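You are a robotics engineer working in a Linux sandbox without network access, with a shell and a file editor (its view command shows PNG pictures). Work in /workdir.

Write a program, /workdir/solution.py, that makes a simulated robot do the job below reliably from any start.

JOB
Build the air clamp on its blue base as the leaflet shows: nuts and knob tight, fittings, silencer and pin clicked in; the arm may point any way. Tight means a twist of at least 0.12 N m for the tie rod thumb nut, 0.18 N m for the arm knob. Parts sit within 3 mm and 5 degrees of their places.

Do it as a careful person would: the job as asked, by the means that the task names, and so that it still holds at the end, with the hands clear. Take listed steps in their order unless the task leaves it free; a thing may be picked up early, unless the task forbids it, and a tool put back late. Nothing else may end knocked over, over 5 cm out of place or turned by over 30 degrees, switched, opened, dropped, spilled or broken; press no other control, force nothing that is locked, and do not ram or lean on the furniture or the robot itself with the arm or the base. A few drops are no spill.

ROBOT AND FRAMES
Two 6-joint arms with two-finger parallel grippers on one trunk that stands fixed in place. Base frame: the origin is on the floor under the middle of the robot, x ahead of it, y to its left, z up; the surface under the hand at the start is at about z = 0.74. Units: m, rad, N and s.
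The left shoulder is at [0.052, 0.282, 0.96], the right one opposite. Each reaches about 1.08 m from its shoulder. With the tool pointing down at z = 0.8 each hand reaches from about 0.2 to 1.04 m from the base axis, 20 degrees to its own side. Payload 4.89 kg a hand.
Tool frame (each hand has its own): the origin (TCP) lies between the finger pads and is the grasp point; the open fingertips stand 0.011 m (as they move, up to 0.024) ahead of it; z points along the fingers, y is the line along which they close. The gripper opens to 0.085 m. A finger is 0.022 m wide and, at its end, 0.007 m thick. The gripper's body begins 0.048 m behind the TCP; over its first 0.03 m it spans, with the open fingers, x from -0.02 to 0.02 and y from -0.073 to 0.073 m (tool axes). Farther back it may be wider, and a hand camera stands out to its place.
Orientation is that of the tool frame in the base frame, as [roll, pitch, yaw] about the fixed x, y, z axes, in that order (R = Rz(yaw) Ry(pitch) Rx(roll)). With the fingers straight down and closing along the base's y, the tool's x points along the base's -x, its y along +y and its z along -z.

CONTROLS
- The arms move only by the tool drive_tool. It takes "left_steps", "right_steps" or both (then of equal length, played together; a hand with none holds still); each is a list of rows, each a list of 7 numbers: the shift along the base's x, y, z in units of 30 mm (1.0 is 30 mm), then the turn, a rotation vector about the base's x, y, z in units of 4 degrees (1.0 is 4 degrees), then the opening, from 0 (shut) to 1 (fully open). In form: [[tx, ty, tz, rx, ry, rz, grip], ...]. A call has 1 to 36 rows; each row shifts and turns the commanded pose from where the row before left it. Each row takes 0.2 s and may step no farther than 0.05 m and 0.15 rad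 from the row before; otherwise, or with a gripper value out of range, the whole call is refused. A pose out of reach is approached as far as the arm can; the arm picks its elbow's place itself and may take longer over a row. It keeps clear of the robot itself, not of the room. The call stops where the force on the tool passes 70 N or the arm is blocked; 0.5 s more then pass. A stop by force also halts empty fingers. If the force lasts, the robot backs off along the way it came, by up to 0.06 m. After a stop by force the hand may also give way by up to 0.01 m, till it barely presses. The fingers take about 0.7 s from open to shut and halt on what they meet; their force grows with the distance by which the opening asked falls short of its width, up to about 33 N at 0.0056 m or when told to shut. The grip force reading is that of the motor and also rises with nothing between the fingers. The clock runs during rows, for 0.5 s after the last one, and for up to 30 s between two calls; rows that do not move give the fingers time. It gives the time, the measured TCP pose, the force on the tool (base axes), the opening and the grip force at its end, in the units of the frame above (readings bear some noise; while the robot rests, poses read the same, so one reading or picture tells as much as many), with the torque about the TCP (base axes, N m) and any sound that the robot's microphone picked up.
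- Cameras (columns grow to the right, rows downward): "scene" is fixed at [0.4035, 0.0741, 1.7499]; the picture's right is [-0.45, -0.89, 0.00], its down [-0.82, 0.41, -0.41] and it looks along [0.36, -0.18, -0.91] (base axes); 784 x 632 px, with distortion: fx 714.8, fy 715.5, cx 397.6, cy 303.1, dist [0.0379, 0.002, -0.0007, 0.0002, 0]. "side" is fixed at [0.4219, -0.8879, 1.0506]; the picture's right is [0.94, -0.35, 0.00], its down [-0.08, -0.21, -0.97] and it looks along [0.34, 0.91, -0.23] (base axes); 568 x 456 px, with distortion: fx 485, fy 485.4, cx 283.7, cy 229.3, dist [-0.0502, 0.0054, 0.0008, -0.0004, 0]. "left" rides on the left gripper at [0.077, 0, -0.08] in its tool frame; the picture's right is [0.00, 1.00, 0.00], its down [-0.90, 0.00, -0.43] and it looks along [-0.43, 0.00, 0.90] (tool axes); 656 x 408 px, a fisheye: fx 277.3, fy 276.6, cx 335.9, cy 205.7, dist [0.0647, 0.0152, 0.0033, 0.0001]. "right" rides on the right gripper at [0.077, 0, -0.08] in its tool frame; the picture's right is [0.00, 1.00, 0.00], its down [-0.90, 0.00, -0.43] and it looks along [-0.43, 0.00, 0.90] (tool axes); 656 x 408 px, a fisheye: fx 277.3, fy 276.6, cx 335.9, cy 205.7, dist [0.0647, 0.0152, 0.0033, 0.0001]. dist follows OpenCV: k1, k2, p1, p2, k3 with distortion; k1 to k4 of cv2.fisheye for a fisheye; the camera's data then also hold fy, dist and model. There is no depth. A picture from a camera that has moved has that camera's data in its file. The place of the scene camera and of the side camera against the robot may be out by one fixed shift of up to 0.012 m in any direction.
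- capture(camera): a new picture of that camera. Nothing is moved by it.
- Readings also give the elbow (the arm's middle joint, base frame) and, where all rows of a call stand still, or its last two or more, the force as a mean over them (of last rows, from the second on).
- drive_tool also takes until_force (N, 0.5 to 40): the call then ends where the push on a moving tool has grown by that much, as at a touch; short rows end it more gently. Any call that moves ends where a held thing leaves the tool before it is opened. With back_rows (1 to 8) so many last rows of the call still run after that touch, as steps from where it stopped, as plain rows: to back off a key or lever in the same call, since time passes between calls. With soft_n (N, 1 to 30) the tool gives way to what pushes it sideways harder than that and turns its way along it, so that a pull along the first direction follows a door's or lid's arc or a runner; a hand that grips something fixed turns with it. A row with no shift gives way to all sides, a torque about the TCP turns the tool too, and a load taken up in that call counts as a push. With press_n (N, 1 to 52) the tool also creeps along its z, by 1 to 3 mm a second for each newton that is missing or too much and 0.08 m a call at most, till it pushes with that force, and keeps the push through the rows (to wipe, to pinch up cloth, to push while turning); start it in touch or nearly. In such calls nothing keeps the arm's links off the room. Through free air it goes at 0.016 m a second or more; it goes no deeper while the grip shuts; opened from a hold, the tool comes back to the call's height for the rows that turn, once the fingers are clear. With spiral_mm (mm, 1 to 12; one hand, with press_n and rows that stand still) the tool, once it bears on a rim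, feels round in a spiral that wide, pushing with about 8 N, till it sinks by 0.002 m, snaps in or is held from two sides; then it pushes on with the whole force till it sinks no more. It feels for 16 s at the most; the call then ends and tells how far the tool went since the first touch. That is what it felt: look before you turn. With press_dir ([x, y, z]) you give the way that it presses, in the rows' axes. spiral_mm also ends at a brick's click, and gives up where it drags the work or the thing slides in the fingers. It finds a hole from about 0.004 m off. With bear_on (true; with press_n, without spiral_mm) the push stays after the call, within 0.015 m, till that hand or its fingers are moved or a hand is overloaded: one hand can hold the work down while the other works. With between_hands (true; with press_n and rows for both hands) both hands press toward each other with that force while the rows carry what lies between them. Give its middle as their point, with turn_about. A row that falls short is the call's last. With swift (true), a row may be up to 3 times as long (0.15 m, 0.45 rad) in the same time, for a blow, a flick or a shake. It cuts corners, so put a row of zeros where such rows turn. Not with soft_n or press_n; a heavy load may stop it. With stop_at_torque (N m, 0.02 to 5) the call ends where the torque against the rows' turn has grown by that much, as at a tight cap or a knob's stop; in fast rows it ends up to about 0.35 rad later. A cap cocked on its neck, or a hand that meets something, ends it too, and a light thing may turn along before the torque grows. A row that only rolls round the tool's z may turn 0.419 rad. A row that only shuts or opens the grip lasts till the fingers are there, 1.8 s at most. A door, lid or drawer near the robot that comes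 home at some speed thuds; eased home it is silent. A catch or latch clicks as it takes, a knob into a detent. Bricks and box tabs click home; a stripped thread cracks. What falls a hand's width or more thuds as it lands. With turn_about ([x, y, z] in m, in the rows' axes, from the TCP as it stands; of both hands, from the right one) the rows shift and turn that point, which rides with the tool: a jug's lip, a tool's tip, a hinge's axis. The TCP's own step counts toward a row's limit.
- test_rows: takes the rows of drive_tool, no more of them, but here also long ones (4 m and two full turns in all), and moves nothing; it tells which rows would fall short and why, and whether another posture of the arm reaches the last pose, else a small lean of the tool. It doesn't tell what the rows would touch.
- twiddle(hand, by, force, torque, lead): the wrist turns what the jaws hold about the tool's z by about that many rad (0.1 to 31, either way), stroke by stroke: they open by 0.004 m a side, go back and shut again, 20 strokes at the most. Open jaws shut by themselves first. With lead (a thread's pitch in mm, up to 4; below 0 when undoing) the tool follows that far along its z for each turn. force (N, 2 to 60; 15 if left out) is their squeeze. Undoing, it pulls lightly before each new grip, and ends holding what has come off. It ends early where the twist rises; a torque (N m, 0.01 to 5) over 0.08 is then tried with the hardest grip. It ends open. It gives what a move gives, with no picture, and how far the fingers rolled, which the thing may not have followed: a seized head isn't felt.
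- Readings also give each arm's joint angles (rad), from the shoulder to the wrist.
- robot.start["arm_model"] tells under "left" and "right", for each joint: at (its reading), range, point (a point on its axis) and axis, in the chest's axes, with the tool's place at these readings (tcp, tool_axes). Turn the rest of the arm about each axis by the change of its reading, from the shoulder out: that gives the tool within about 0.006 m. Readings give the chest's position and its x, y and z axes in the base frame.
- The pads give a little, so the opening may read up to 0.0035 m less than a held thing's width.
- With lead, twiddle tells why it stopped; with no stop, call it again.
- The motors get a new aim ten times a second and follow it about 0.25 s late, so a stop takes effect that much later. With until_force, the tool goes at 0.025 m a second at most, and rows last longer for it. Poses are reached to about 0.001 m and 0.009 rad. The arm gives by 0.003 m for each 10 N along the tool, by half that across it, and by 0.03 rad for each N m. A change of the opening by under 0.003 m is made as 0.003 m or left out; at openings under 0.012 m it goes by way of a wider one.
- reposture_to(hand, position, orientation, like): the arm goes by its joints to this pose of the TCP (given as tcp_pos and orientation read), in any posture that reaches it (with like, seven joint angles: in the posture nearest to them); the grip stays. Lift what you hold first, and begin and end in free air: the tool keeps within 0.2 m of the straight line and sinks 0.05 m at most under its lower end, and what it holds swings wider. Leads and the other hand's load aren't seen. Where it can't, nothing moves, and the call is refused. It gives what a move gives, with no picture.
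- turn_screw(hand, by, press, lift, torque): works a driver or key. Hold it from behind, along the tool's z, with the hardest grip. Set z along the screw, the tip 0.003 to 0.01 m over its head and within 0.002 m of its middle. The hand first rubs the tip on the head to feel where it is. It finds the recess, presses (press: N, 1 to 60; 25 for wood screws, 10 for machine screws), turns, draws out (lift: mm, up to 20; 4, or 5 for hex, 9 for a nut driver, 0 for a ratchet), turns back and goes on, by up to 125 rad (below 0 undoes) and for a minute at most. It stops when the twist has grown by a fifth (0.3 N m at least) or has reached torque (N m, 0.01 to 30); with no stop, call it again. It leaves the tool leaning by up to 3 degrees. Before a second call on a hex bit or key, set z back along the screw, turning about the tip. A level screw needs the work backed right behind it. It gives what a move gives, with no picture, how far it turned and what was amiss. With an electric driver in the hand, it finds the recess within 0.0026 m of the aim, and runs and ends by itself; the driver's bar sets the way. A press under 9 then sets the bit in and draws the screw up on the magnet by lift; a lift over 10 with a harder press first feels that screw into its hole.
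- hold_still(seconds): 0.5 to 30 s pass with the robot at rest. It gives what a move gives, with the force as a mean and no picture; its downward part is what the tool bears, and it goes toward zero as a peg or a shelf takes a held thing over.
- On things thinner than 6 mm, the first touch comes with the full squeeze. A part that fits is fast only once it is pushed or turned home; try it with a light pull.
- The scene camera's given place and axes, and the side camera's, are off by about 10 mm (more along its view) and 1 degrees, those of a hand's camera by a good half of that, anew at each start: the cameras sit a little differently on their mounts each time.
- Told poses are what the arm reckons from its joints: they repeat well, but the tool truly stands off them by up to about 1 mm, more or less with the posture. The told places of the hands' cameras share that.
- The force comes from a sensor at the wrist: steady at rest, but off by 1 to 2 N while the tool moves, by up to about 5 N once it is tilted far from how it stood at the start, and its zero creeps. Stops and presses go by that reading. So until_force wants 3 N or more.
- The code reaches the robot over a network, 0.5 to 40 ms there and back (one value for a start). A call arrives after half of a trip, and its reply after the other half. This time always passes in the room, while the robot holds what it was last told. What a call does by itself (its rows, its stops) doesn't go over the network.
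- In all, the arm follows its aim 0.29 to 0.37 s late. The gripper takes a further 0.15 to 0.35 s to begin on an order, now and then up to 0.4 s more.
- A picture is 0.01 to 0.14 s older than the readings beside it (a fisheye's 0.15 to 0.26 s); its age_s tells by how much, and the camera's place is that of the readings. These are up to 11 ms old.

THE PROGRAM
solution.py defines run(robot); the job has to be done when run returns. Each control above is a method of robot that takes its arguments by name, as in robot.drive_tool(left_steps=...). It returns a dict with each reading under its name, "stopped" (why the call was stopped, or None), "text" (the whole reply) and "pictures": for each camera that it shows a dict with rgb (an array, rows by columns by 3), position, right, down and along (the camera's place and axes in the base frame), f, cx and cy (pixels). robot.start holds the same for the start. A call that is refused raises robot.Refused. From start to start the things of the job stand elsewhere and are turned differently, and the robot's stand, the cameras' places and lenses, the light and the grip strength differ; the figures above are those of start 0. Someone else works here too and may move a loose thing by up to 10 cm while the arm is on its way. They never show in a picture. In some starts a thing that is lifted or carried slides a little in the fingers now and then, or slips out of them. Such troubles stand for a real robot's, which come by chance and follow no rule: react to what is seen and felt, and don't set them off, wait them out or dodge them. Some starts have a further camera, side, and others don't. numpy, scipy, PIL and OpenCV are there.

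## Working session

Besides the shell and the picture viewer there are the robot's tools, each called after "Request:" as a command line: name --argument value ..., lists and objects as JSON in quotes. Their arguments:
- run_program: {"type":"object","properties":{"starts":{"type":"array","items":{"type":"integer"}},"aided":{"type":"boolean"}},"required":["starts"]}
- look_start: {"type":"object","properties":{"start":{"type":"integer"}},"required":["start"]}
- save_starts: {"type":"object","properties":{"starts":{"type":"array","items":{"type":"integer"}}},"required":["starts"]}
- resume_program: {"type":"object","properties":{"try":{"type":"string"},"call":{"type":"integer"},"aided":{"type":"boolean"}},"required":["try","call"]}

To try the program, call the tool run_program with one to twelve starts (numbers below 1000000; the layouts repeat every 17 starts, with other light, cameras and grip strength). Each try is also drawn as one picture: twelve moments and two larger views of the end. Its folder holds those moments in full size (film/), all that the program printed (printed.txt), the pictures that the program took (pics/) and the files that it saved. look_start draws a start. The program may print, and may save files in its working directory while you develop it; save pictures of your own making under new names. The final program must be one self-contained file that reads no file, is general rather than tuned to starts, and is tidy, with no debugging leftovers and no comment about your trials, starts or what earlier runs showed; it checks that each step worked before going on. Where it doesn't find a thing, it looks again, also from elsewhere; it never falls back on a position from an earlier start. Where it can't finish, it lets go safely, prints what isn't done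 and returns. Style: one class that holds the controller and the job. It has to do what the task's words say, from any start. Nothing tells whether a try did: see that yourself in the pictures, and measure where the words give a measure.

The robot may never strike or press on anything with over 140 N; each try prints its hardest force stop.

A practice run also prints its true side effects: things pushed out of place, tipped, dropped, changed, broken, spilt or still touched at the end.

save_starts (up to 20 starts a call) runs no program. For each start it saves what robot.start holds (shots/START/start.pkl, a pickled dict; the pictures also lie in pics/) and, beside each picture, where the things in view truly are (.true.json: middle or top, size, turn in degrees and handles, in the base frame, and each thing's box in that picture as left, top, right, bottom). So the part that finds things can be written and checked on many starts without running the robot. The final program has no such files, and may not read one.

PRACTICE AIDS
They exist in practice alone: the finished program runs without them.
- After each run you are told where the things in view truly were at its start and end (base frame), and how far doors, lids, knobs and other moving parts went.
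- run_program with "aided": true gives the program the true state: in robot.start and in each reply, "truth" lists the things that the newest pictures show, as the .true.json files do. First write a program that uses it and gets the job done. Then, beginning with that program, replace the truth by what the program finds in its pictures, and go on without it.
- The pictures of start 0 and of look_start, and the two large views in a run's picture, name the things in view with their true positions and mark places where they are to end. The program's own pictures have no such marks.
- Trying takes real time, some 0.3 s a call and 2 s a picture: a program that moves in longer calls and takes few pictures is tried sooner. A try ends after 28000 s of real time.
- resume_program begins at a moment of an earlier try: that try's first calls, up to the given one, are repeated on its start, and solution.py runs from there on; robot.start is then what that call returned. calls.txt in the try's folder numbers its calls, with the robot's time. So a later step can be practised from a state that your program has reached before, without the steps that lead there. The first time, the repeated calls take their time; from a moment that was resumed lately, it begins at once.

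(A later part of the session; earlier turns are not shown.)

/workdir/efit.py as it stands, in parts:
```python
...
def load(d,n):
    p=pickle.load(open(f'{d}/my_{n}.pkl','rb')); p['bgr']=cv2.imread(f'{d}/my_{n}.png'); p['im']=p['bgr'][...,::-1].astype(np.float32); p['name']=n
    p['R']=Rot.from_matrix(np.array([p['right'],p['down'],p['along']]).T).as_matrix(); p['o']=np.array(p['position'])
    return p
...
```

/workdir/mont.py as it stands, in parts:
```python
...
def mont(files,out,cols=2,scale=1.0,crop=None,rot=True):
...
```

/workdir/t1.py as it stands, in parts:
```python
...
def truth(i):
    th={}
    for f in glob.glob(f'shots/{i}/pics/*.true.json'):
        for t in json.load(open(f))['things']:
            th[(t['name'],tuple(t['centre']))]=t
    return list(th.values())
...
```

```bash
cd /workdir; cat efit.py; cat t1.py; cat mont.py; cat kin.py; cat t6.py
```

```text
import numpy as np, cv2, pickle
from scipy.spatial.transform import Rotation as Rot
from scipy.optimize import least_squares
from scipy.ndimage import gaussian_filter1d
np.set_printoptions(precision=2,suppress=True,linewidth=200)
def load(d,n):
    p=pickle.load(open(f'{d}/my_{n}.pkl','rb')); p['bgr']=cv2.imread(f'{d}/my_{n}.png'); p['im']=p['bgr'][...,::-1].astype(np.float32); p['name']=n
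    p['R']=Rot.from_matrix(np.array([p['right'],p['down'],p['along']]).T).as_matrix(); p['o']=np.array(p['position'])
    return p
MOUNT=Rot.from_euler('xyz',[-25.5,0,90],degrees=True).as_matrix(); MPOS=np.array([0.077,0,-0.0795])
def cam(p,c,mix=0.0):
    R,o=p['R'],p['o']
    if mix:
        Rt=Rot.from_euler('xyz',p['rpy']).as_matrix(); o2=np.array(p['tcp'])+Rt@MPOS; R2=Rt@MOUNT
        o=o+(o2-o)*mix; R=R@Rot.from_rotvec(Rot.from_matrix(R.T@R2).as_rotvec()*mix).as_matrix()
    return R@Rot.from_rotvec(c[3:6]).as_matrix(), o+R@c[:3]
def proj(p,Ro,P):
    q=(P-Ro[1])@Ro[0]; r=np.hypot(q[...,0],q[...,1])+1e-12; th=np.arctan2(r,q[...,2]); k=p['dist']; t2=th*th
    d=th*(1+t2*(k[0]+t2*(k[1]+t2*(k[2]+t2*k[3]))))/r
    return np.stack([p['cx']+p['f']*d*q[...,0],p['cy']+p['fy']*d*q[...,1]],-1)
def circle(c,r,n=24):
    a=(np.arange(n)+.5)*2*np.pi/n
    return np.c_[c[0]+r*np.cos(a),c[1]+r*np.sin(a),np.full(n,c[2]),-np.sin(a),np.cos(a),0*a]
def seg(a,b,n=10,m=0.08):
    a=np.array(a,float);b=np.array(b,float);t=np.linspace(m,1-m,n)[:,None]
    return np.c_[a+(b-a)*t,np.tile((b-a)/np.linalg.norm(b-a),(n,1))]
def rectangle(x0,x1,y0,y1,z,n=12):
    c=[(x0,y0,z),(x1,y0,z),(x1,y1,z),(x0,y1,z)]
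    return np.vstack([seg(c[i],c[(i+1)%4],n) for i in range(4)])
def place(E,x,y,yaw,z=0):
    R=Rot.from_euler('z',yaw).as_matrix(); return np.c_[E[:,:3]@R.T+[x,y,z],E[:,3:]@R.T]
def search(p,Ro,E,rng,minc=6):
    u=proj(p,Ro,E[:,:3]); t=proj(p,Ro,E[:,:3]+E[:,3:]*1e-4)-u; t/=np.linalg.norm(t,axis=1,keepdims=True)+1e-12
    n=np.c_[t[:,1],-t[:,0]]; s=np.arange(-rng-2,rng+2.01,0.25)
    prof=0
    for k in(-0.7,0,0.7):
        g=(u[:,None]+n[:,None]*s[None,:,None]+t[:,None]*k).astype(np.float32)
        prof=prof+cv2.remap(p['im'],g[...,0],g[...,1],cv2.INTER_CUBIC)/3
    d=np.linalg.norm(gaussian_filter1d(prof,2.0,axis=1,order=1)*4,axis=2)
    w=d*np.exp(-0.5*(s/(rng*1.0))**2); w[:,:8]=0; w[:,-8:]=0
    pk=np.zeros_like(d,bool); pk[:,1:-1]=(d[:,1:-1]>=d[:,:-2])&(d[:,1:-1]>d[:,2:])
    i=np.argmax(w*pk,1).clip(1,len(s)-2); r=np.arange(len(E)); a,b,c=d[r,i-1],d[r,i],d[r,i+1]
    off=s[i]+0.25*(0.5*(a-c)/np.minimum(a-2*b+c,-1e-6)).clip(-1,1)
    H,W=p['im'].shape[:2]
    ok=(b>minc)&((w*pk)[r,i]>0)&(u[:,0]>5)&(u[:,0]<W-5)&(u[:,1]>5)&(u[:,1]<H-5)
    if 'mask' in p: ok&=p['mask'][u[:,1].clip(0,H-1).astype(int),u[:,0].clip(0,W-1).astype(int)]
    return u+n*off[:,None],n,ok
def draw(p,Ro,E,scale=3,pts=None,box=None,pad=25):
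    u=proj(p,Ro,E[:,:3]); im=cv2.resize(p['bgr'],None,fx=scale,fy=scale,interpolation=cv2.INTER_CUBIC)
    for q in (u+.5)*scale-.5: cv2.circle(im,(int(q[0]*16),int(q[1]*16)),16,(0,0,255),-1,cv2.LINE_AA,4)
    c=u.mean(0)*scale
    if box:
        x=int(np.clip(c[0]-box[0]/2,0,im.shape[1]-box[0])); y=int(np.clip(c[1]-box[1]/2,0,im.shape[0]-box[1])); im=im[y:y+box[1],x:x+box[0]]
    return np.ascontiguousarray(im[::-1,::-1])
def ortho(p,Ro,c,z,size,res):
    g=(np.arange(int(size/res))-int(size/res)/2+.5)*res
    X,Y=np.meshgrid(c[0]-g,c[1]-g,indexing='ij'); u=proj(p,Ro,np.stack([X,Y,0*X+z],-1)).astype(np.float32)
    return cv2.remap(p['bgr'],u[...,0],u[...,1],cv2.INTER_CUBIC)
def grid(ims,cols):
    ims=list(ims)
    while len(ims)%cols: ims.append(np.zeros_like(ims[0]))
    return np.vstack([np.hstack(ims[i:i+cols]) for i in range(0,len(ims),cols)])
def fmask(p):
    m=np.ones((408,656),bool); m[245:,:275]=False; m[245:,385:]=False; m[380:]=False; p['mask']=m; return p
from lib import *
import json,glob,pickle
np.set_printoptions(precision=3,suppress=True,linewidth=200)
def truth(i):
    th={}
    for f in glob.glob(f'shots/{i}/pics/*.true.json'):
        for t in json.load(open(f))['things']:
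            th[(t['name'],tuple(t['centre']))]=t
    return list(th.values())
if __name__=='__main__':
  for i in range(17):
    s=pickle.load(open(f'shots/{i}/start.pkl','rb')); T=truth(i)
    p=s['pictures']['scene']; im=p['rgb'].astype(float)
    m=((im[...,2]>1.6*im[...,0]+5)&(im[...,2]>1.25*im[...,1])).astype(np.uint8)
    m=cv2.morphologyEx(m,cv2.MORPH_CLOSE,np.ones((5,5)))
    n,l,st,c=cv2.connectedComponentsWithStats(m)
    o=np.argsort(-st[1:,4])[:2]+1
    P=hit(p,c[o],0.755)
    hd=[t for t in T if t['name']=='cylinder head'][0]['centre']
    b=P[0]+(np.array(hd)-P[1])
    ys,xs=np.nonzero(l==o[0]); Q=hit(p,np.c_[xs,ys],0.76)[:,:2]
    r=cv2.minAreaRect((Q*1000).astype(np.float32))
    D=lambda q:(np.hypot(q[0]-.06,q[1]-.42),np.hypot(q[0]-.06,q[1]+.42))
    print(i,'base',b[:2],'err',(np.array(hd)-P[1])[:2],np.round(r[1]),round((r[2]+45)%90-45),'D',np.array(D(b+[0.018,0,0])),'far:',[(t['name'][-6:],round(min(D(t['centre'])),3)) for t in T if min(D(t['centre']))>0.90])
  m=s['arm_model']['left']; P=np.array(m['point']); print(P, np.linalg.norm(np.diff(P,axis=0),axis=1))
import sys,cv2,numpy as np
def mont(files,out,cols=2,scale=1.0,crop=None,rot=True):
    ims=[]
    for f in files:
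        im=cv2.imread(f)
        if crop: im=im[crop[1]:crop[3],crop[0]:crop[2]]
        if rot: im=im[::-1,::-1]
        im=cv2.resize(im,None,fx=scale,fy=scale,interpolation=cv2.INTER_CUBIC)
        im=np.ascontiguousarray(im); cv2.putText(im,f.split('/')[-1],(5,15),0,0.5,(0,0,255),1)
        ims.append(im)
    while len(ims)%cols: ims.append(np.zeros_like(ims[0]))
    cv2.imwrite(out,np.vstack([np.hstack(ims[i:i+cols]) for i in range(0,len(ims),cols)]))
import numpy as np
from scipy.spatial.transform import Rotation as Rot
DOWN = Rot.from_matrix([[-1, 0, 0], [0, 1, 0], [0, 0, -1]])
def down(yaw=0.0, pitch=0.0):
    return Rot.from_euler('z', yaw, degrees=True) * Rot.from_euler('y', -pitch, degrees=True) * DOWN
def span(h,p,R):
    s=1 if h=='left' else -1
    M=R.as_matrix(); z=M[:,2]
    B=np.array([0.06,0.42*s,0.96]); W=np.array(p)-0.242*z; v=W-B
    a=np.arctan2(v[1],v[0])+s*np.arcsin(0.1333/np.hypot(v[0],v[1]))
    e=np.array([np.cos(a),np.sin(a),0]); t=np.array([-np.sin(a),np.cos(a),0])
    a5=np.cross(z,t); a5/=np.linalg.norm(a5)
    q=v-0.0997*a5
    y0=np.cross(a5,z)
    roll=np.arctan2(np.cross(y0,M[:,1])@z,y0@M[:,1])
    return np.hypot(q@e,q[2]),np.degrees(roll)
from efit import *
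import glob,os
V=[fmask(load('runs/005_start0',f'cl{k}')) for k in range(20) if os.path.exists(f'runs/005_start0/my_cl{k}.pkl')]
def plate(d):
    return np.vstack([rectangle(-d[0],d[0],-d[1],d[1],0,12)]+[circle([a*d[2],b*d[3],0],d[4],12) for a in(-1,1) for b in (-1,1)]+[circle([0,0,0],d[5],24)])
def cen(p,c,z,r):
    res=0.0005; o=ortho(p,cam(p,np.zeros(6)),c,z,0.09,res).astype(np.float32).sum(2)
    T=np.ones((120,120),np.float32); cv2.circle(T,(60,60),int(r/res),0,-1); k=int(r/res)+10; T=T[60-k:60+k,60-k:60+k]
    s=cv2.matchTemplate(o,T,cv2.TM_CCOEFF_NORMED); i,j=np.unravel_index(s.argmax(),s.shape)
    return proj(p,cam(p,np.zeros(6)),np.array([c[0]-(i+k-90+.5)*res,c[1]-(j+k-90+.5)*res,z]))
C=np.array([[.853,.108,.758],[.825,.246,.757],[.903,.245,.757]])
H=[np.array([cen(p,c,c[2],r) for c,r in zip(C,(.01,.02,.02))]) for p in V]
r=least_squares(lambda x:np.concatenate([(proj(p,cam(p,x),C)-h).ravel() for p,h in zip(V,H)]),np.zeros(6),loss='cauchy',x_scale=1e-3); x=r.x; print(x*1000,np.median(abs(r.fun)))
z=np.r_[x,.853,.108,np.radians(-98),.758,.825,.246,np.radians(-92),.757,.903,.245,np.radians(-90),.757,.046,.027,.036,.019,.0037,.01,.046,.027,.036,.019,.004,.02]
def allE(z): return np.vstack([place(plate(z[18:24]),*z[6:10]),place(plate(z[24:30]),*z[10:14]),place(plate(z[24:30]),*z[14:18])])
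for rng in (4,3,2,2):
    M=[search(p,cam(p,z[:6],.5),allE(z),rng) for p in V]
    def g(z):
        E=allE(z)
        return np.concatenate([(((proj(p,cam(p,z[:6],.5),E[:,:3])-m[0])*m[1]).sum(1))[m[2]] for p,m in zip(V,M)])
    r=least_squares(g,z,loss='cauchy',f_scale=0.4,x_scale=1e-3); z=r.x
print('cam',z[:6]*1000,'\npose',z[6:18].reshape(3,4)*[1000,1000,57.3,1000],'\ndims',z[18:].reshape(2,6)*1000,'mad',np.median(abs(r.fun)))
pickle.dump(z,open('cal_l0.pkl','wb'))
cl=z[:6]; cr=pickle.load(open('cal_r0.pkl','rb'))[:6]
def one(name,c,model,z0,views,rngs=(5,3,2,2)):
    z=np.array(z0,float); W=[fmask(load('runs/003_start0',n)) for n in views]
    for rng in rngs:
        M=[search(p,cam(p,c,.5),model(z),rng) for p in W]
        r=least_squares(lambda z:np.concatenate([(((proj(p,cam(p,c,.5),model(z)[:,:3])-m[0])*m[1]).sum(1))[m[2]] for p,m in zip(W,M)]+[(z-z0)*30]),z,loss='cauchy',f_scale=0.4,x_scale=1e-3); z=r.x
    print(name,z*1000,np.median(abs(r.fun)))
    return [draw(p,cam(p,c,.5),model(z),3,box=(300,300)) for p in W]
ring=lambda z:np.vstack([circle(z[:3],z[3],32),circle(z[:3],z[4],24)])
I=[]
I+=one('pring',cl,ring,[.706,.35,.748,.018,.0075],['pring','rod','rod_s2'])
I+=one('bring',cl,ring,[.736,.09,.748,.014,.0075],['bring','rod','rod_s2'])
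I+=one('barrel',cl,lambda z:place(plate(z[4:]),*z[:4]),[.958,.075,np.radians(2),.79,.046,.027,.036,.019,.0037,.02],['barrel','rod_s2','gask_s'])
I+=one('bush',cr,ring,[.664,-.24,.764,.014,.0075],['bush','bush_s','rack'])
I+=one('nut',cr,ring,[.63,-.3,.762,.008,.003],['bush','bush_s','nut_s'])
I+=one('knob',cr,ring,[.804,-.464,.758,.0135,.004],['knob','knob_s'])
I+=one('wiper',cr,ring,[.987,-.031,.748,.012,.007],['pin_s','base','base_s2'])
I+=one('arm',cr,lambda z:place(np.vstack([rectangle(-z[4],z[4],-z[5],z[5],0),rectangle(z[6]-z[7],z[6]+z[7],-z[7],z[7],0,5),circle([z[8],0,0],z[9],16)]),*z[:4]),[.797,-.212,np.radians(-179),.754,.043,.011,-.03,.0052,.031,.004],['arm','rack_s','base'])
cv2.imwrite('v/a.png',grid(I,6))
```

```bash
cd /workdir; cat devfull.py | head -150; python3 -c "
import pickle,json
V=pickle.load(open('runs/028_start1/my_views.pkl','rb'))
v=V[3]
for k in v:
    if k!='truth': print(k,v[k])
print(v['truth'][:3])
from t1 import truth
for t in truth(1): print(t['name'],t['centre'],t.get('turn'),t.get('size'))
"
```

```text
import numpy as np, cv2, pickle
from scipy.spatial.transform import Rotation as Rot

DOWN = Rot.from_matrix([[-1, 0, 0], [0, 1, 0], [0, 0, -1]])
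def down(yaw=0.0, pitch=0.0):
    return Rot.from_euler('z', yaw, degrees=True) * Rot.from_euler('y', -pitch, degrees=True) * DOWN

class Dev:
    def __init__(s, robot):
        s.r = robot; s.last = robot.start; s.grip = {h: min(1.0, robot.start[h + '_opening'] / 0.085) for h in ('left', 'right')}; s.n = 0
    def pose(s, h):
        return np.array(s.last[h + '_tcp_pos']), Rot.from_euler('xyz', s.last[h + '_orientation'])
    def move(s, h, p=None, R=None, grip=None, step=0.04, astep=0.13, still=0, **kw):
        p0, R0 = s.pose(h)
        p = p0 if p is None else np.array(p, float); R = R0 if R is None else R
        if grip is not None: s.grip[h] = grip
        rv = (R * R0.inv()).as_rotvec(); d = p - p0
        n = max(1, int(np.ceil(max(np.linalg.norm(d) / step, np.linalg.norm(rv) / astep))))
        rows = [list(d / n / 0.03) + list(np.degrees(rv) / n / 4) + [s.grip[h]]] * n + [[0] * 6 + [s.grip[h]]] * still
        while rows:
            s.last = s.r.drive_tool(**{h + '_steps': [[float(x) for x in r] for r in rows[:36]]}, **kw); rows = rows[36:]
            if s.last['stopped']: break
        return s.last
    def show(s, h, tag=''):
        l = s.last
        print(tag, l['time'], l[h + '_tcp_pos'], l[h + '_orientation'], 'F', l[h + '_ft_force'], 'T', l[h + '_ft_torque'], 'o', l[h + '_opening'], l[h + '_gripper_force'], (l['stopped'] or '')[:70])
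    def snap(s, cam, name):
        r = s.r.capture(camera=cam); p = dict(r['pictures'][cam])
        if cam in ('left', 'right'):
            src = r if cam + '_tcp_pos' in r else s.last
            p['tcp'] = src[cam + '_tcp_pos']; p['rpy'] = src[cam + '_orientation']; p['opening'] = src[cam + '_opening']
        cv2.imwrite(f'my_{name}.png', p['rgb'][..., ::-1])
        q = {k: v for k, v in p.items() if k != 'rgb'}
        pickle.dump(q, open(f'my_{name}.pkl', 'wb'))
        return r
    def cam_at(s, h, c, R, **kw):
        return s.move(h, np.array(c) - R.apply([0.077, 0, -0.08]), R, **kw)
def span(h,p,R):
    s=1 if h=='left' else -1
    M=R.as_matrix(); z=M[:,2]
    B=np.array([0.06,0.42*s,0.96]); W=np.array(p)-0.242*z; v=W-B
    a=np.arctan2(v[1],v[0])+s*np.arcsin(0.1333/np.hypot(v[0],v[1]))
    e=np.array([np.cos(a),np.sin(a),0]); t=np.array([-np.sin(a),np.cos(a),0])
    a5=np.cross(z,t); a5/=np.linalg.norm(a5)
    q=v-0.0997*a5
    y0=np.cross(a5,z)
    roll=np.arctan2(np.cross(y0,M[:,1])@z,y0@M[:,1])
    return np.hypot(q@e,q[2]),np.degrees(roll)

def tip(w):
    return 0.024 - 0.05715 * (1 - np.sqrt(1 - (w / 2 / 0.05715 - 0.1) ** 2))
def fine(d, h, p, R, n=3, tol=0.0003):
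    for i in range(n):
        e = d.pose(h)[0] - p
        if np.linalg.norm(e) < tol and (d.pose(h)[1] * R.inv()).magnitude() < 0.005: break
        d.move(h, p, R, still=1)
    print('   fine err', np.round((d.pose(h)[0] - p) * 1000, 2), np.round((d.pose(h)[1] * R.inv()).as_rotvec() * 1000, 1))
def go(d, h, p, R, grip=None, z=0.93):
    p0 = d.pose(h)[0]
    if p0[2] < z - 0.005: d.move(h, [p0[0], p0[1], z], step=0.02)
    d.move(h, [p[0], p[1], max(z, p[2])], R, grip=grip)
    d.move(h, p, R, step=0.02)
def tail(d):
    print('   TEXT', [l for l in d.last['text'].split('\n') if not l.startswith(('left_', 'right_', 'chest', 'time', 'left joints', 'right joints'))])

def pick(d, h, c, yaw, tilt, w, low, force=1.0, z=0.93, op=0.012):
    """c: part's bottom centre; low: height of the fingertips' lowest corner over it."""
    R = down(yaw, tilt); t = np.radians(tilt); c = np.array(c, float)
    tipc = c + [0, 0, low + 0.010 * abs(np.sin(t))]
    tipc = tipc + down(yaw).apply([-1, 0, 0]) * 0.006 * np.sin(t)
    p = tipc - R.apply([0, 0, tip(w)])
    print('pick span', span(h, p, R))
    go(d, h, p + [0, 0, 0.02], R, grip=(w + op) / 0.085, z=z); d.move(h, p, R, step=0.01); fine(d, h, p, R, 2, 0.0005)
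    d.move(h, grip=max(0, w - 0.006 * force) / 0.085, still=2); d.show(h, 'gripped')
    p0, R0 = d.pose(h); off = R0.inv().apply(c - p0); off[1] = 0
    return off
def put(d, h, off, yaw, tilt, xy, ztop, zseat, name, z=0.93, f=5, lift=True, err=(0, 0)):
    R = down(yaw, tilt); xy = np.array(xy) + err
    p = np.r_[xy, ztop + 0.003] - R.apply(off); print('put span', span(h, p, R))
    go(d, h, p, R, z=max(z, p[2] + 0.005)); fine(d, h, p, R); d.snap(h, name + '0'); d.show(h, 'hover')
    q = np.r_[xy, zseat] - R.apply(off); q[:2] = d.pose(h)[0][:2]
    d.move(h, q, d.pose(h)[1], step=0.004, until_force=f); d.show(h, 'down')
    print('   bottom at', round(d.pose(h)[0][2] + R.apply(off)[2], 4), 'top', ztop, 'seat', zseat)
def release(d, h, name, up=0.93):
    d.move(h, grip=min(1, (d.last[h + '_opening'] + 0.008) / 0.085), still=2); tail(d)
    p = d.pose(h)[0]; d.move(h, [p[0], p[1], max(up, p[2] + 0.03)], step=0.02); d.snap(h, name + '1')

BR = [0.8643, -0.06]; BL = [0.8637, -0.0595]
def where(d, name, near, cam='scene'):
    T = [t for t in d.r.capture(camera=cam)['truth'] if t['name'] == name]
    t = min(T, key=lambda t: np.hypot(t['centre'][0] - near[0], t['centre'][1] - near[1])) if T else None
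    print('   WHERE', t and {k: t[k] for k in ('name', 'centre', 'yaw', 'tilt', 'foot_top_z')}); return t
def resume(robot):
    d = Dev(robot)
    for h in ('left', 'right'):
        if robot.start[h + '_gripper_force'] > 8: d.grip[h] = max(0, robot.start[h + '_opening'] - 0.006) / 0.085
    return d
def swing(d, h, c, deg, step=7.5, dz=0.0, **kw):
    p, R = d.pose(h); n = int(np.ceil(abs(deg) / step)); rows = []; c = np.r_[c[:2], 0]
    for i in range(n):
        q = c + Rot.from_euler('z', deg / n, degrees=True).apply(p - c) + [0, 0, dz / n]
        rows.append([float(x) for x in list((q - p) / 0.03) + [0, 0, deg / n / 4, d.grip[h]]]); p = q
    while rows:
        d.last = d.r.drive_tool(**{h + '_steps': rows[:36]}, **kw); rows = rows[36:]
        if d.last['stopped']: break

def press(d, h, f, n=8, **kw):
    d.last = d.r.drive_tool(**{h + '_steps': [[0] * 6 + [d.grip[h]]] * n}, press_n=f, press_dir=[0, 0, -1], **kw); d.show(h, f'press {f}'); tail(d)
def tug(d, h):
    d.move(h, d.pose(h)[0] + [0, 0, 0.008], step=0.001, until_force=4); d.show(h, 'tug')
position [0.6686 0.0711 1.0094]
right [-1.3e-03  1.0e+00  6.0e-04]
down [9.024e-01 9.000e-04 4.307e-01]
along [ 0.4307  0.0011 -0.9024]
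f 277.3
cx 335.9
cy 205.7
fy 276.6
dist [0.0647 0.0152 0.0033 0.0001]
model fisheye
age_s 0.232
hand left
tag survey
now {'left_tcp_pos': [0.7462, 0.0704, 0.9301], 'left_orientation': [-3.141, 0.0, -3.141], 'left_ft_force': [-0.2, 0.6, 0.6], 'left_mean force': [0.11, 0.01, 0.6], 'left_ft_torque': [-0.09, -0.01, 0.0], 'left_opening': 0.0853, 'left_gripper_force': 0.1, 'left_joint angles': [0.297, 0.723, 0.0, 1.124, 1.847, 1.571, 0.295], 'left_elbow': [0.327, 0.3309, 1.2788], "left joints allow a turn about the tool's z of": [3.316, -2.618]}
[{'name': 'cylinder gasket', 'centre': [0.815, 0.345, 0.755], 'size': [0.092, 0.054, 0.003], 'yaw': -90.0, 'tilt': 0, 'foot_top_z': [0.754, 0.757]}, {'name': 'cylinder gasket', 'centre': [0.903, 0.345, 0.755], 'size': [0.092, 0.054, 0.003], 'yaw': -90.0, 'tilt': 0, 'foot_top_z': [0.754, 0.757]}, {'name': 'buffer ring', 'centre': [0.744, 0.342, 0.744], 'size': [0.028, 0.028, 0.008], 'yaw': 173.0, 'tilt': 0, 'foot_top_z': [0.74, 0.748]}]
cylinder gasket [0.815, 0.345, 0.755] None [0.092, 0.054, 0.003]
cylinder gasket [0.903, 0.345, 0.755] None [0.092, 0.054, 0.003]
buffer ring [0.744, 0.342, 0.744] None [0.028, 0.028, 0.008]
buffer ring [0.642, 0.314, 0.744] None [0.028, 0.028, 0.008]
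cylinder barrel [0.973, 0.146, 0.765] None [0.092, 0.054, 0.05]
piston rod [0.71, 0.235, 0.8] None [0.039, 0.039, 0.12]
piston ring [0.96, 0.258, 0.744] None [0.036, 0.036, 0.008]
cylinder head [0.823, 0.221, 0.749] None [0.092, 0.054, 0.018]
rod bush [0.93, -0.118, 0.752] None [0.028, 0.028, 0.024]
rod wiper [0.798, -0.091, 0.744] None [0.024, 0.024, 0.008]
clamp arm [0.682, 0.107, 0.747] None [0.086, 0.022, 0.014]
tie rod thumb nut [0.748, -0.063, 0.751] None [0.016, 0.016, 0.022]
tie rod thumb nut [0.668, -0.357, 0.751] None [0.016, 0.016, 0.022]
tie rod thumb nut [0.912, -0.2, 0.751] None [0.016, 0.016, 0.022]
tie rod thumb nut [0.706, -0.057, 0.751] None [0.016, 0.016, 0.022]
arm knob [0.655, -0.07, 0.749] None [0.028, 0.028, 0.018]
```

```bash
cd /workdir; python3 -c "
from mont import mont
mont([f'runs/028_start1/my_{k}.png' for k in (0,1,2,3,4,5,6,7)],'v/a.png',cols=3,scale=1.0)
mont([f'runs/028_start1/my_{k}.png' for k in (16,17,18,19,20,21,22,23)],'v/b.png',cols=3,scale=1.0)
"
```

```text
(no output)
```

View /workdir/v/a.png

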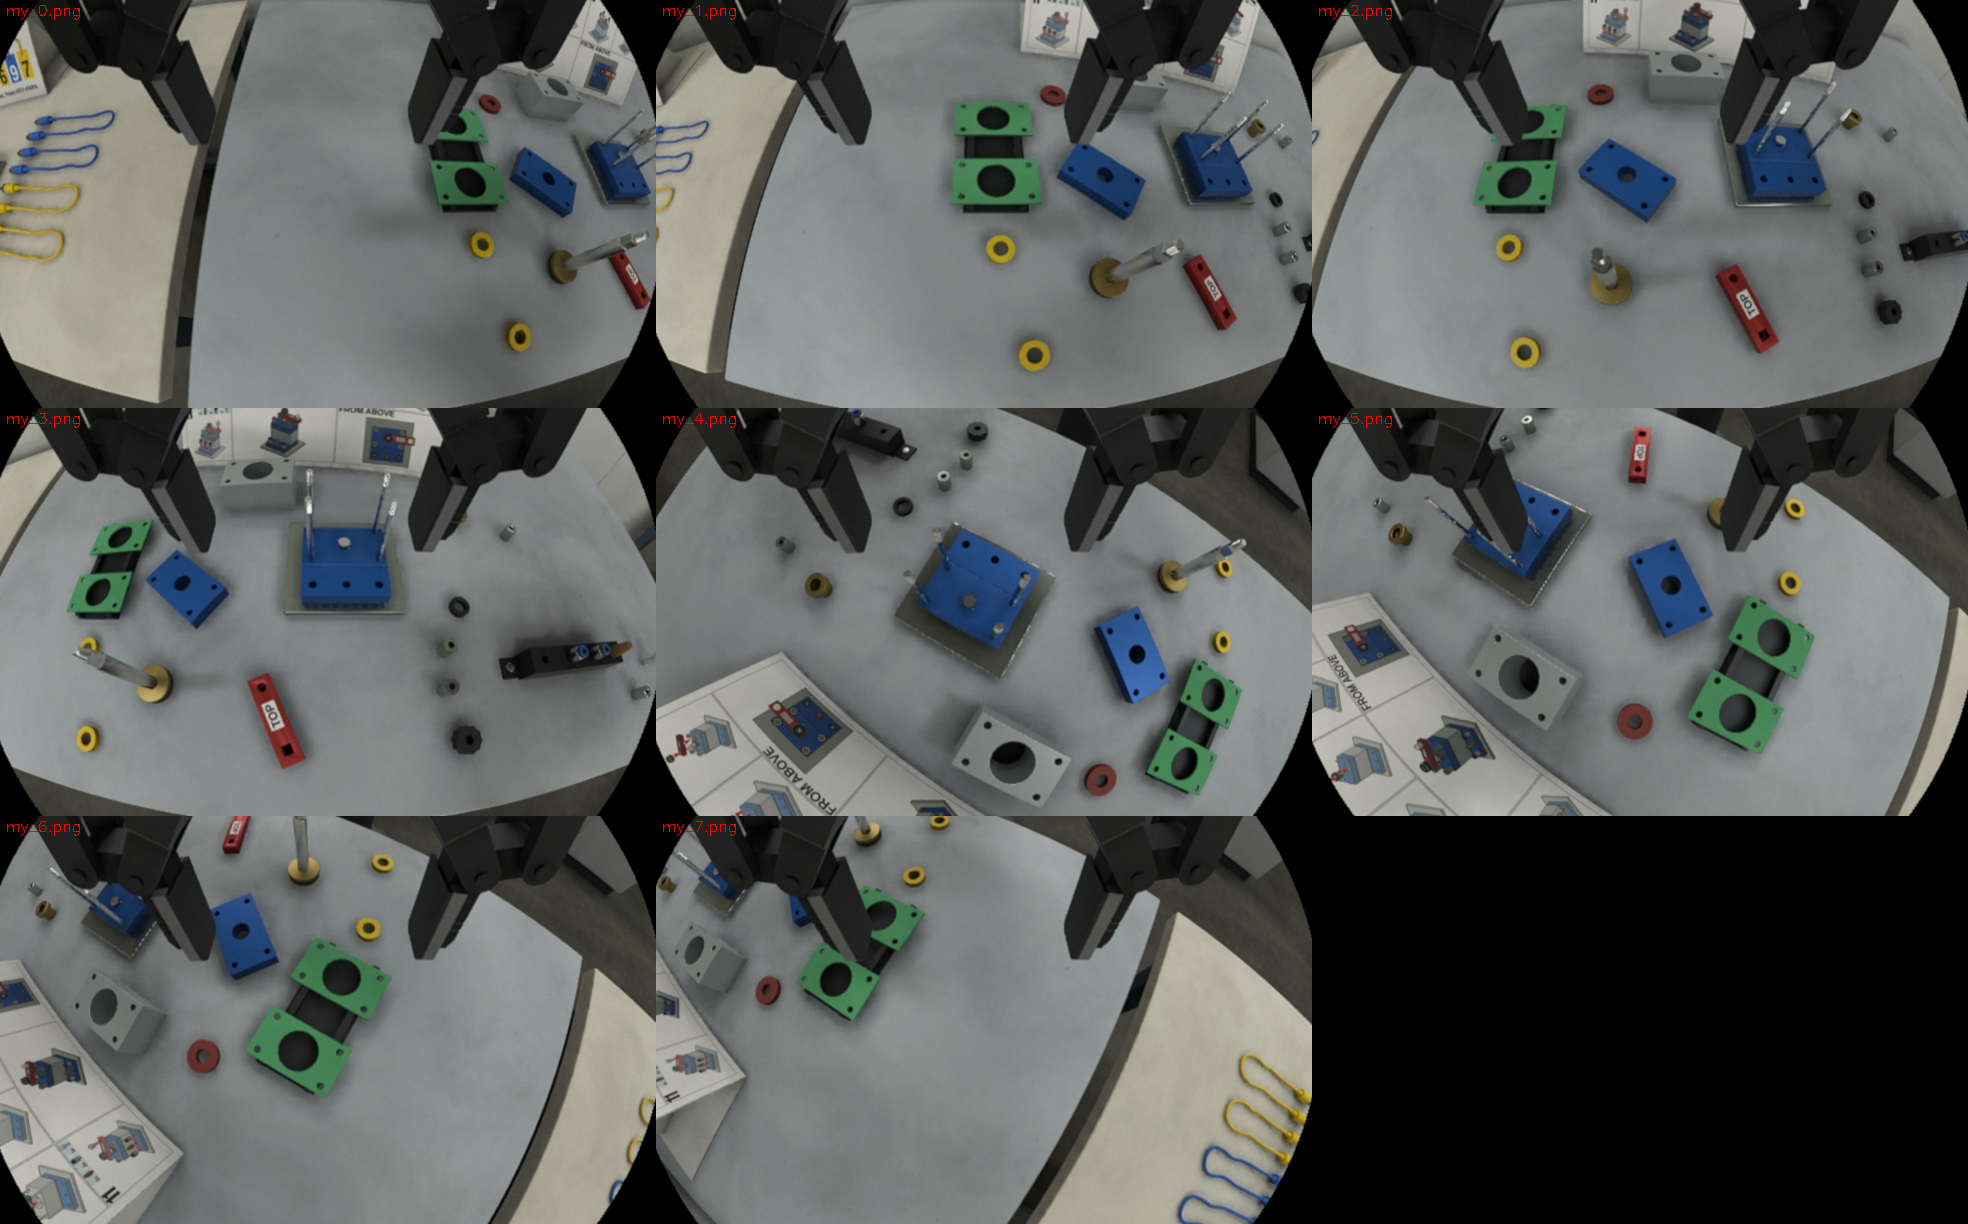

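View /workdir/v/b.png

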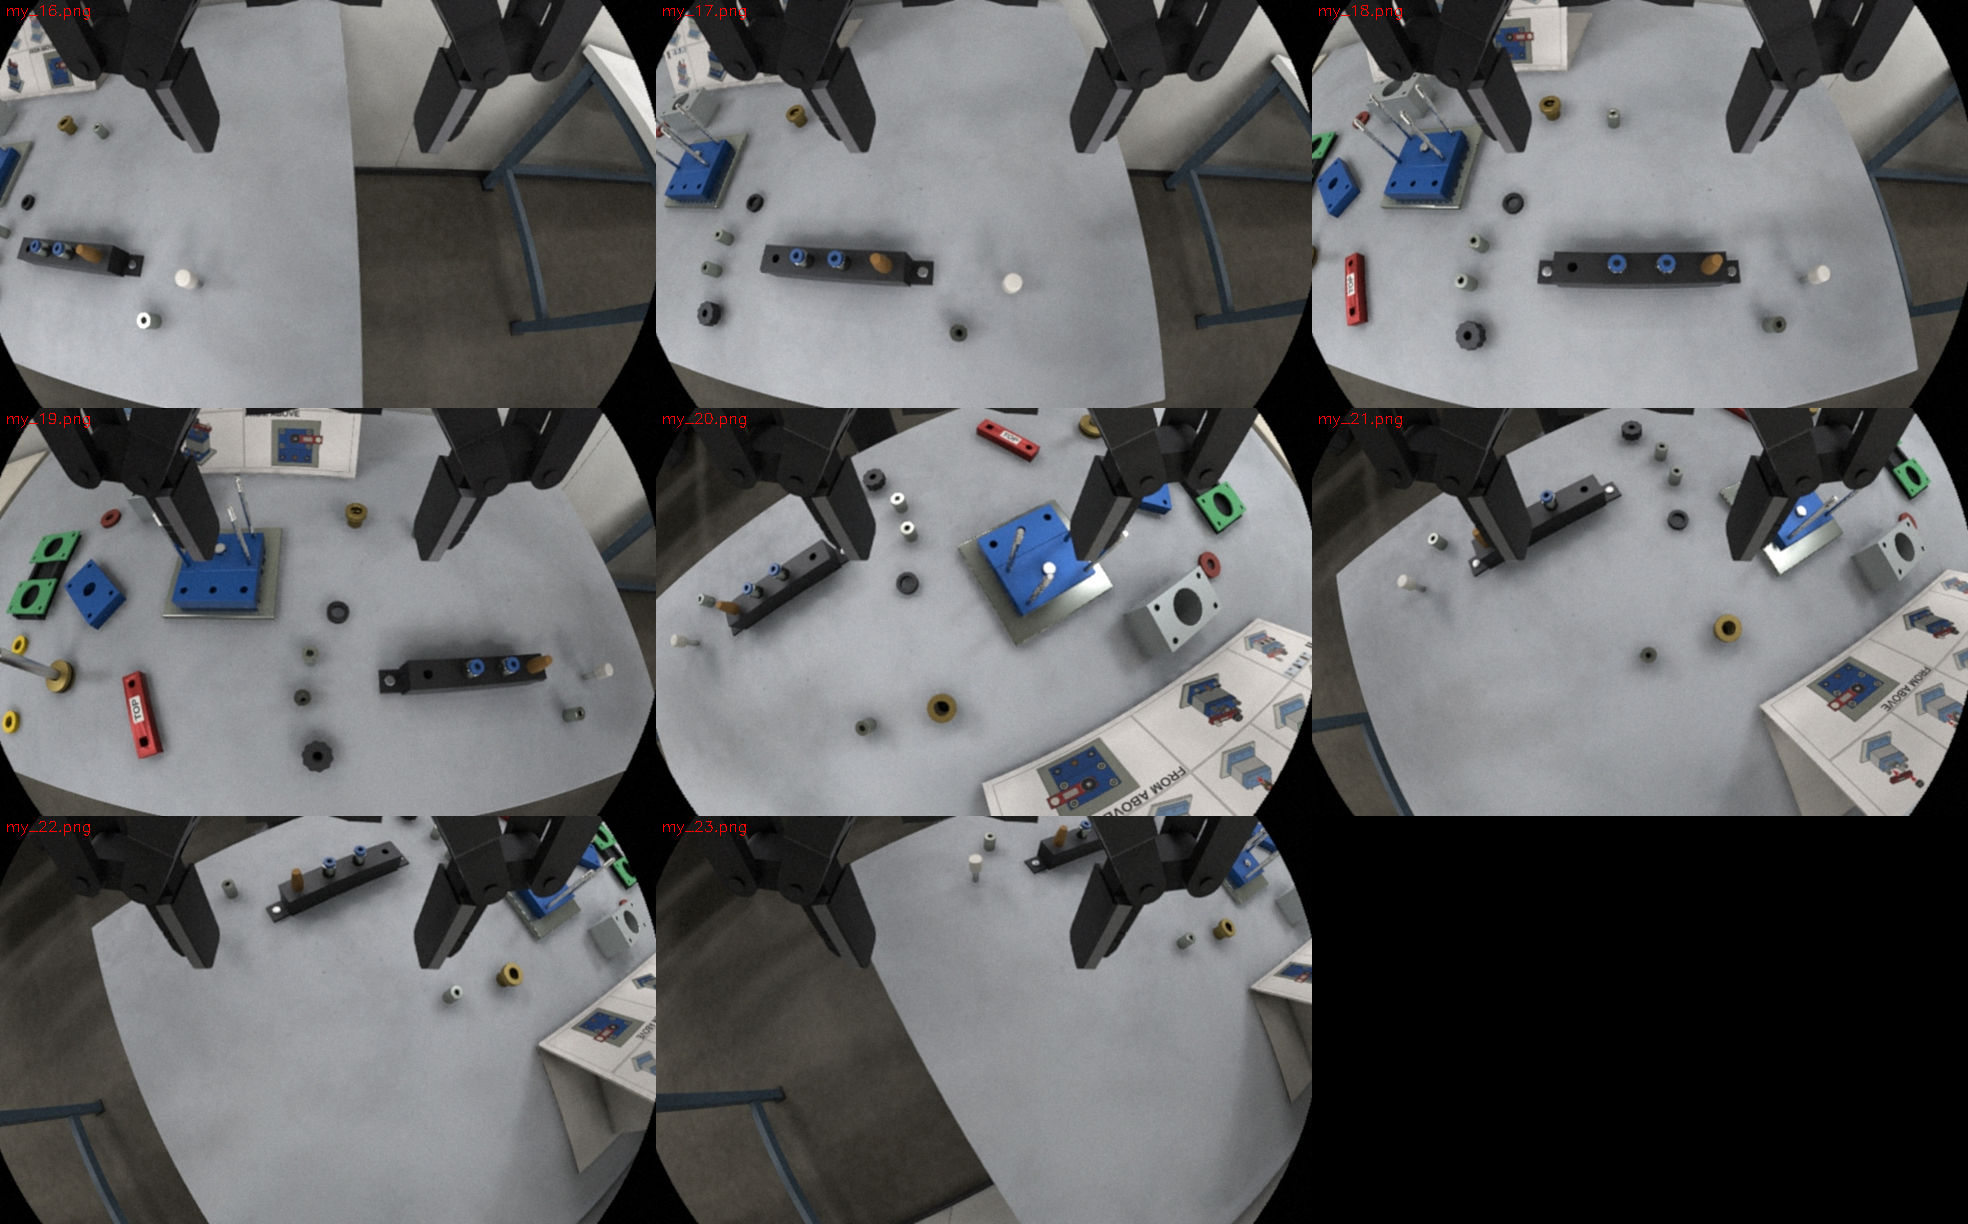

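```bash
cd /workdir; python3 -c "
from t1 import truth
import collections
print(collections.Counter(t['name'] for i in range(17) for t in truth(i)))
"; grep -o '"[a-z_]*":' shots/1/pics/000_scene.true.json | sort | uniq -c; python3 - <<'E'
import cv2,numpy as np
ims=[]
for s in (1,2,3,4):
  for k in (11,13,28):
    im=cv2.imread(f'/workdir/runs/028_start{s}/my_{k}.png'); ims.append(np.ascontiguousarray(im[::-1,::-1]))
cv2.imwrite('/workdir/v/a.png',np.vstack([np.hstack(ims[i:i+3]) for i in range(0,12,3)]))
E
```

```text
Counter({'tie rod thumb nut': 68, 'cylinder gasket': 34, 'buffer ring': 34, 'cylinder barrel': 17, 'piston rod': 17, 'piston ring': 17, 'cylinder head': 17, 'rod bush': 17, 'rod wiper': 17, 'clamp arm': 17, 'arm knob': 17})
     16 "box":
     16 "centre":
     16 "foot_top_z":
     16 "name":
     16 "size":
      1 "things":
     16 "tilt":
      1 "time_s":
     16 "yaw":
```

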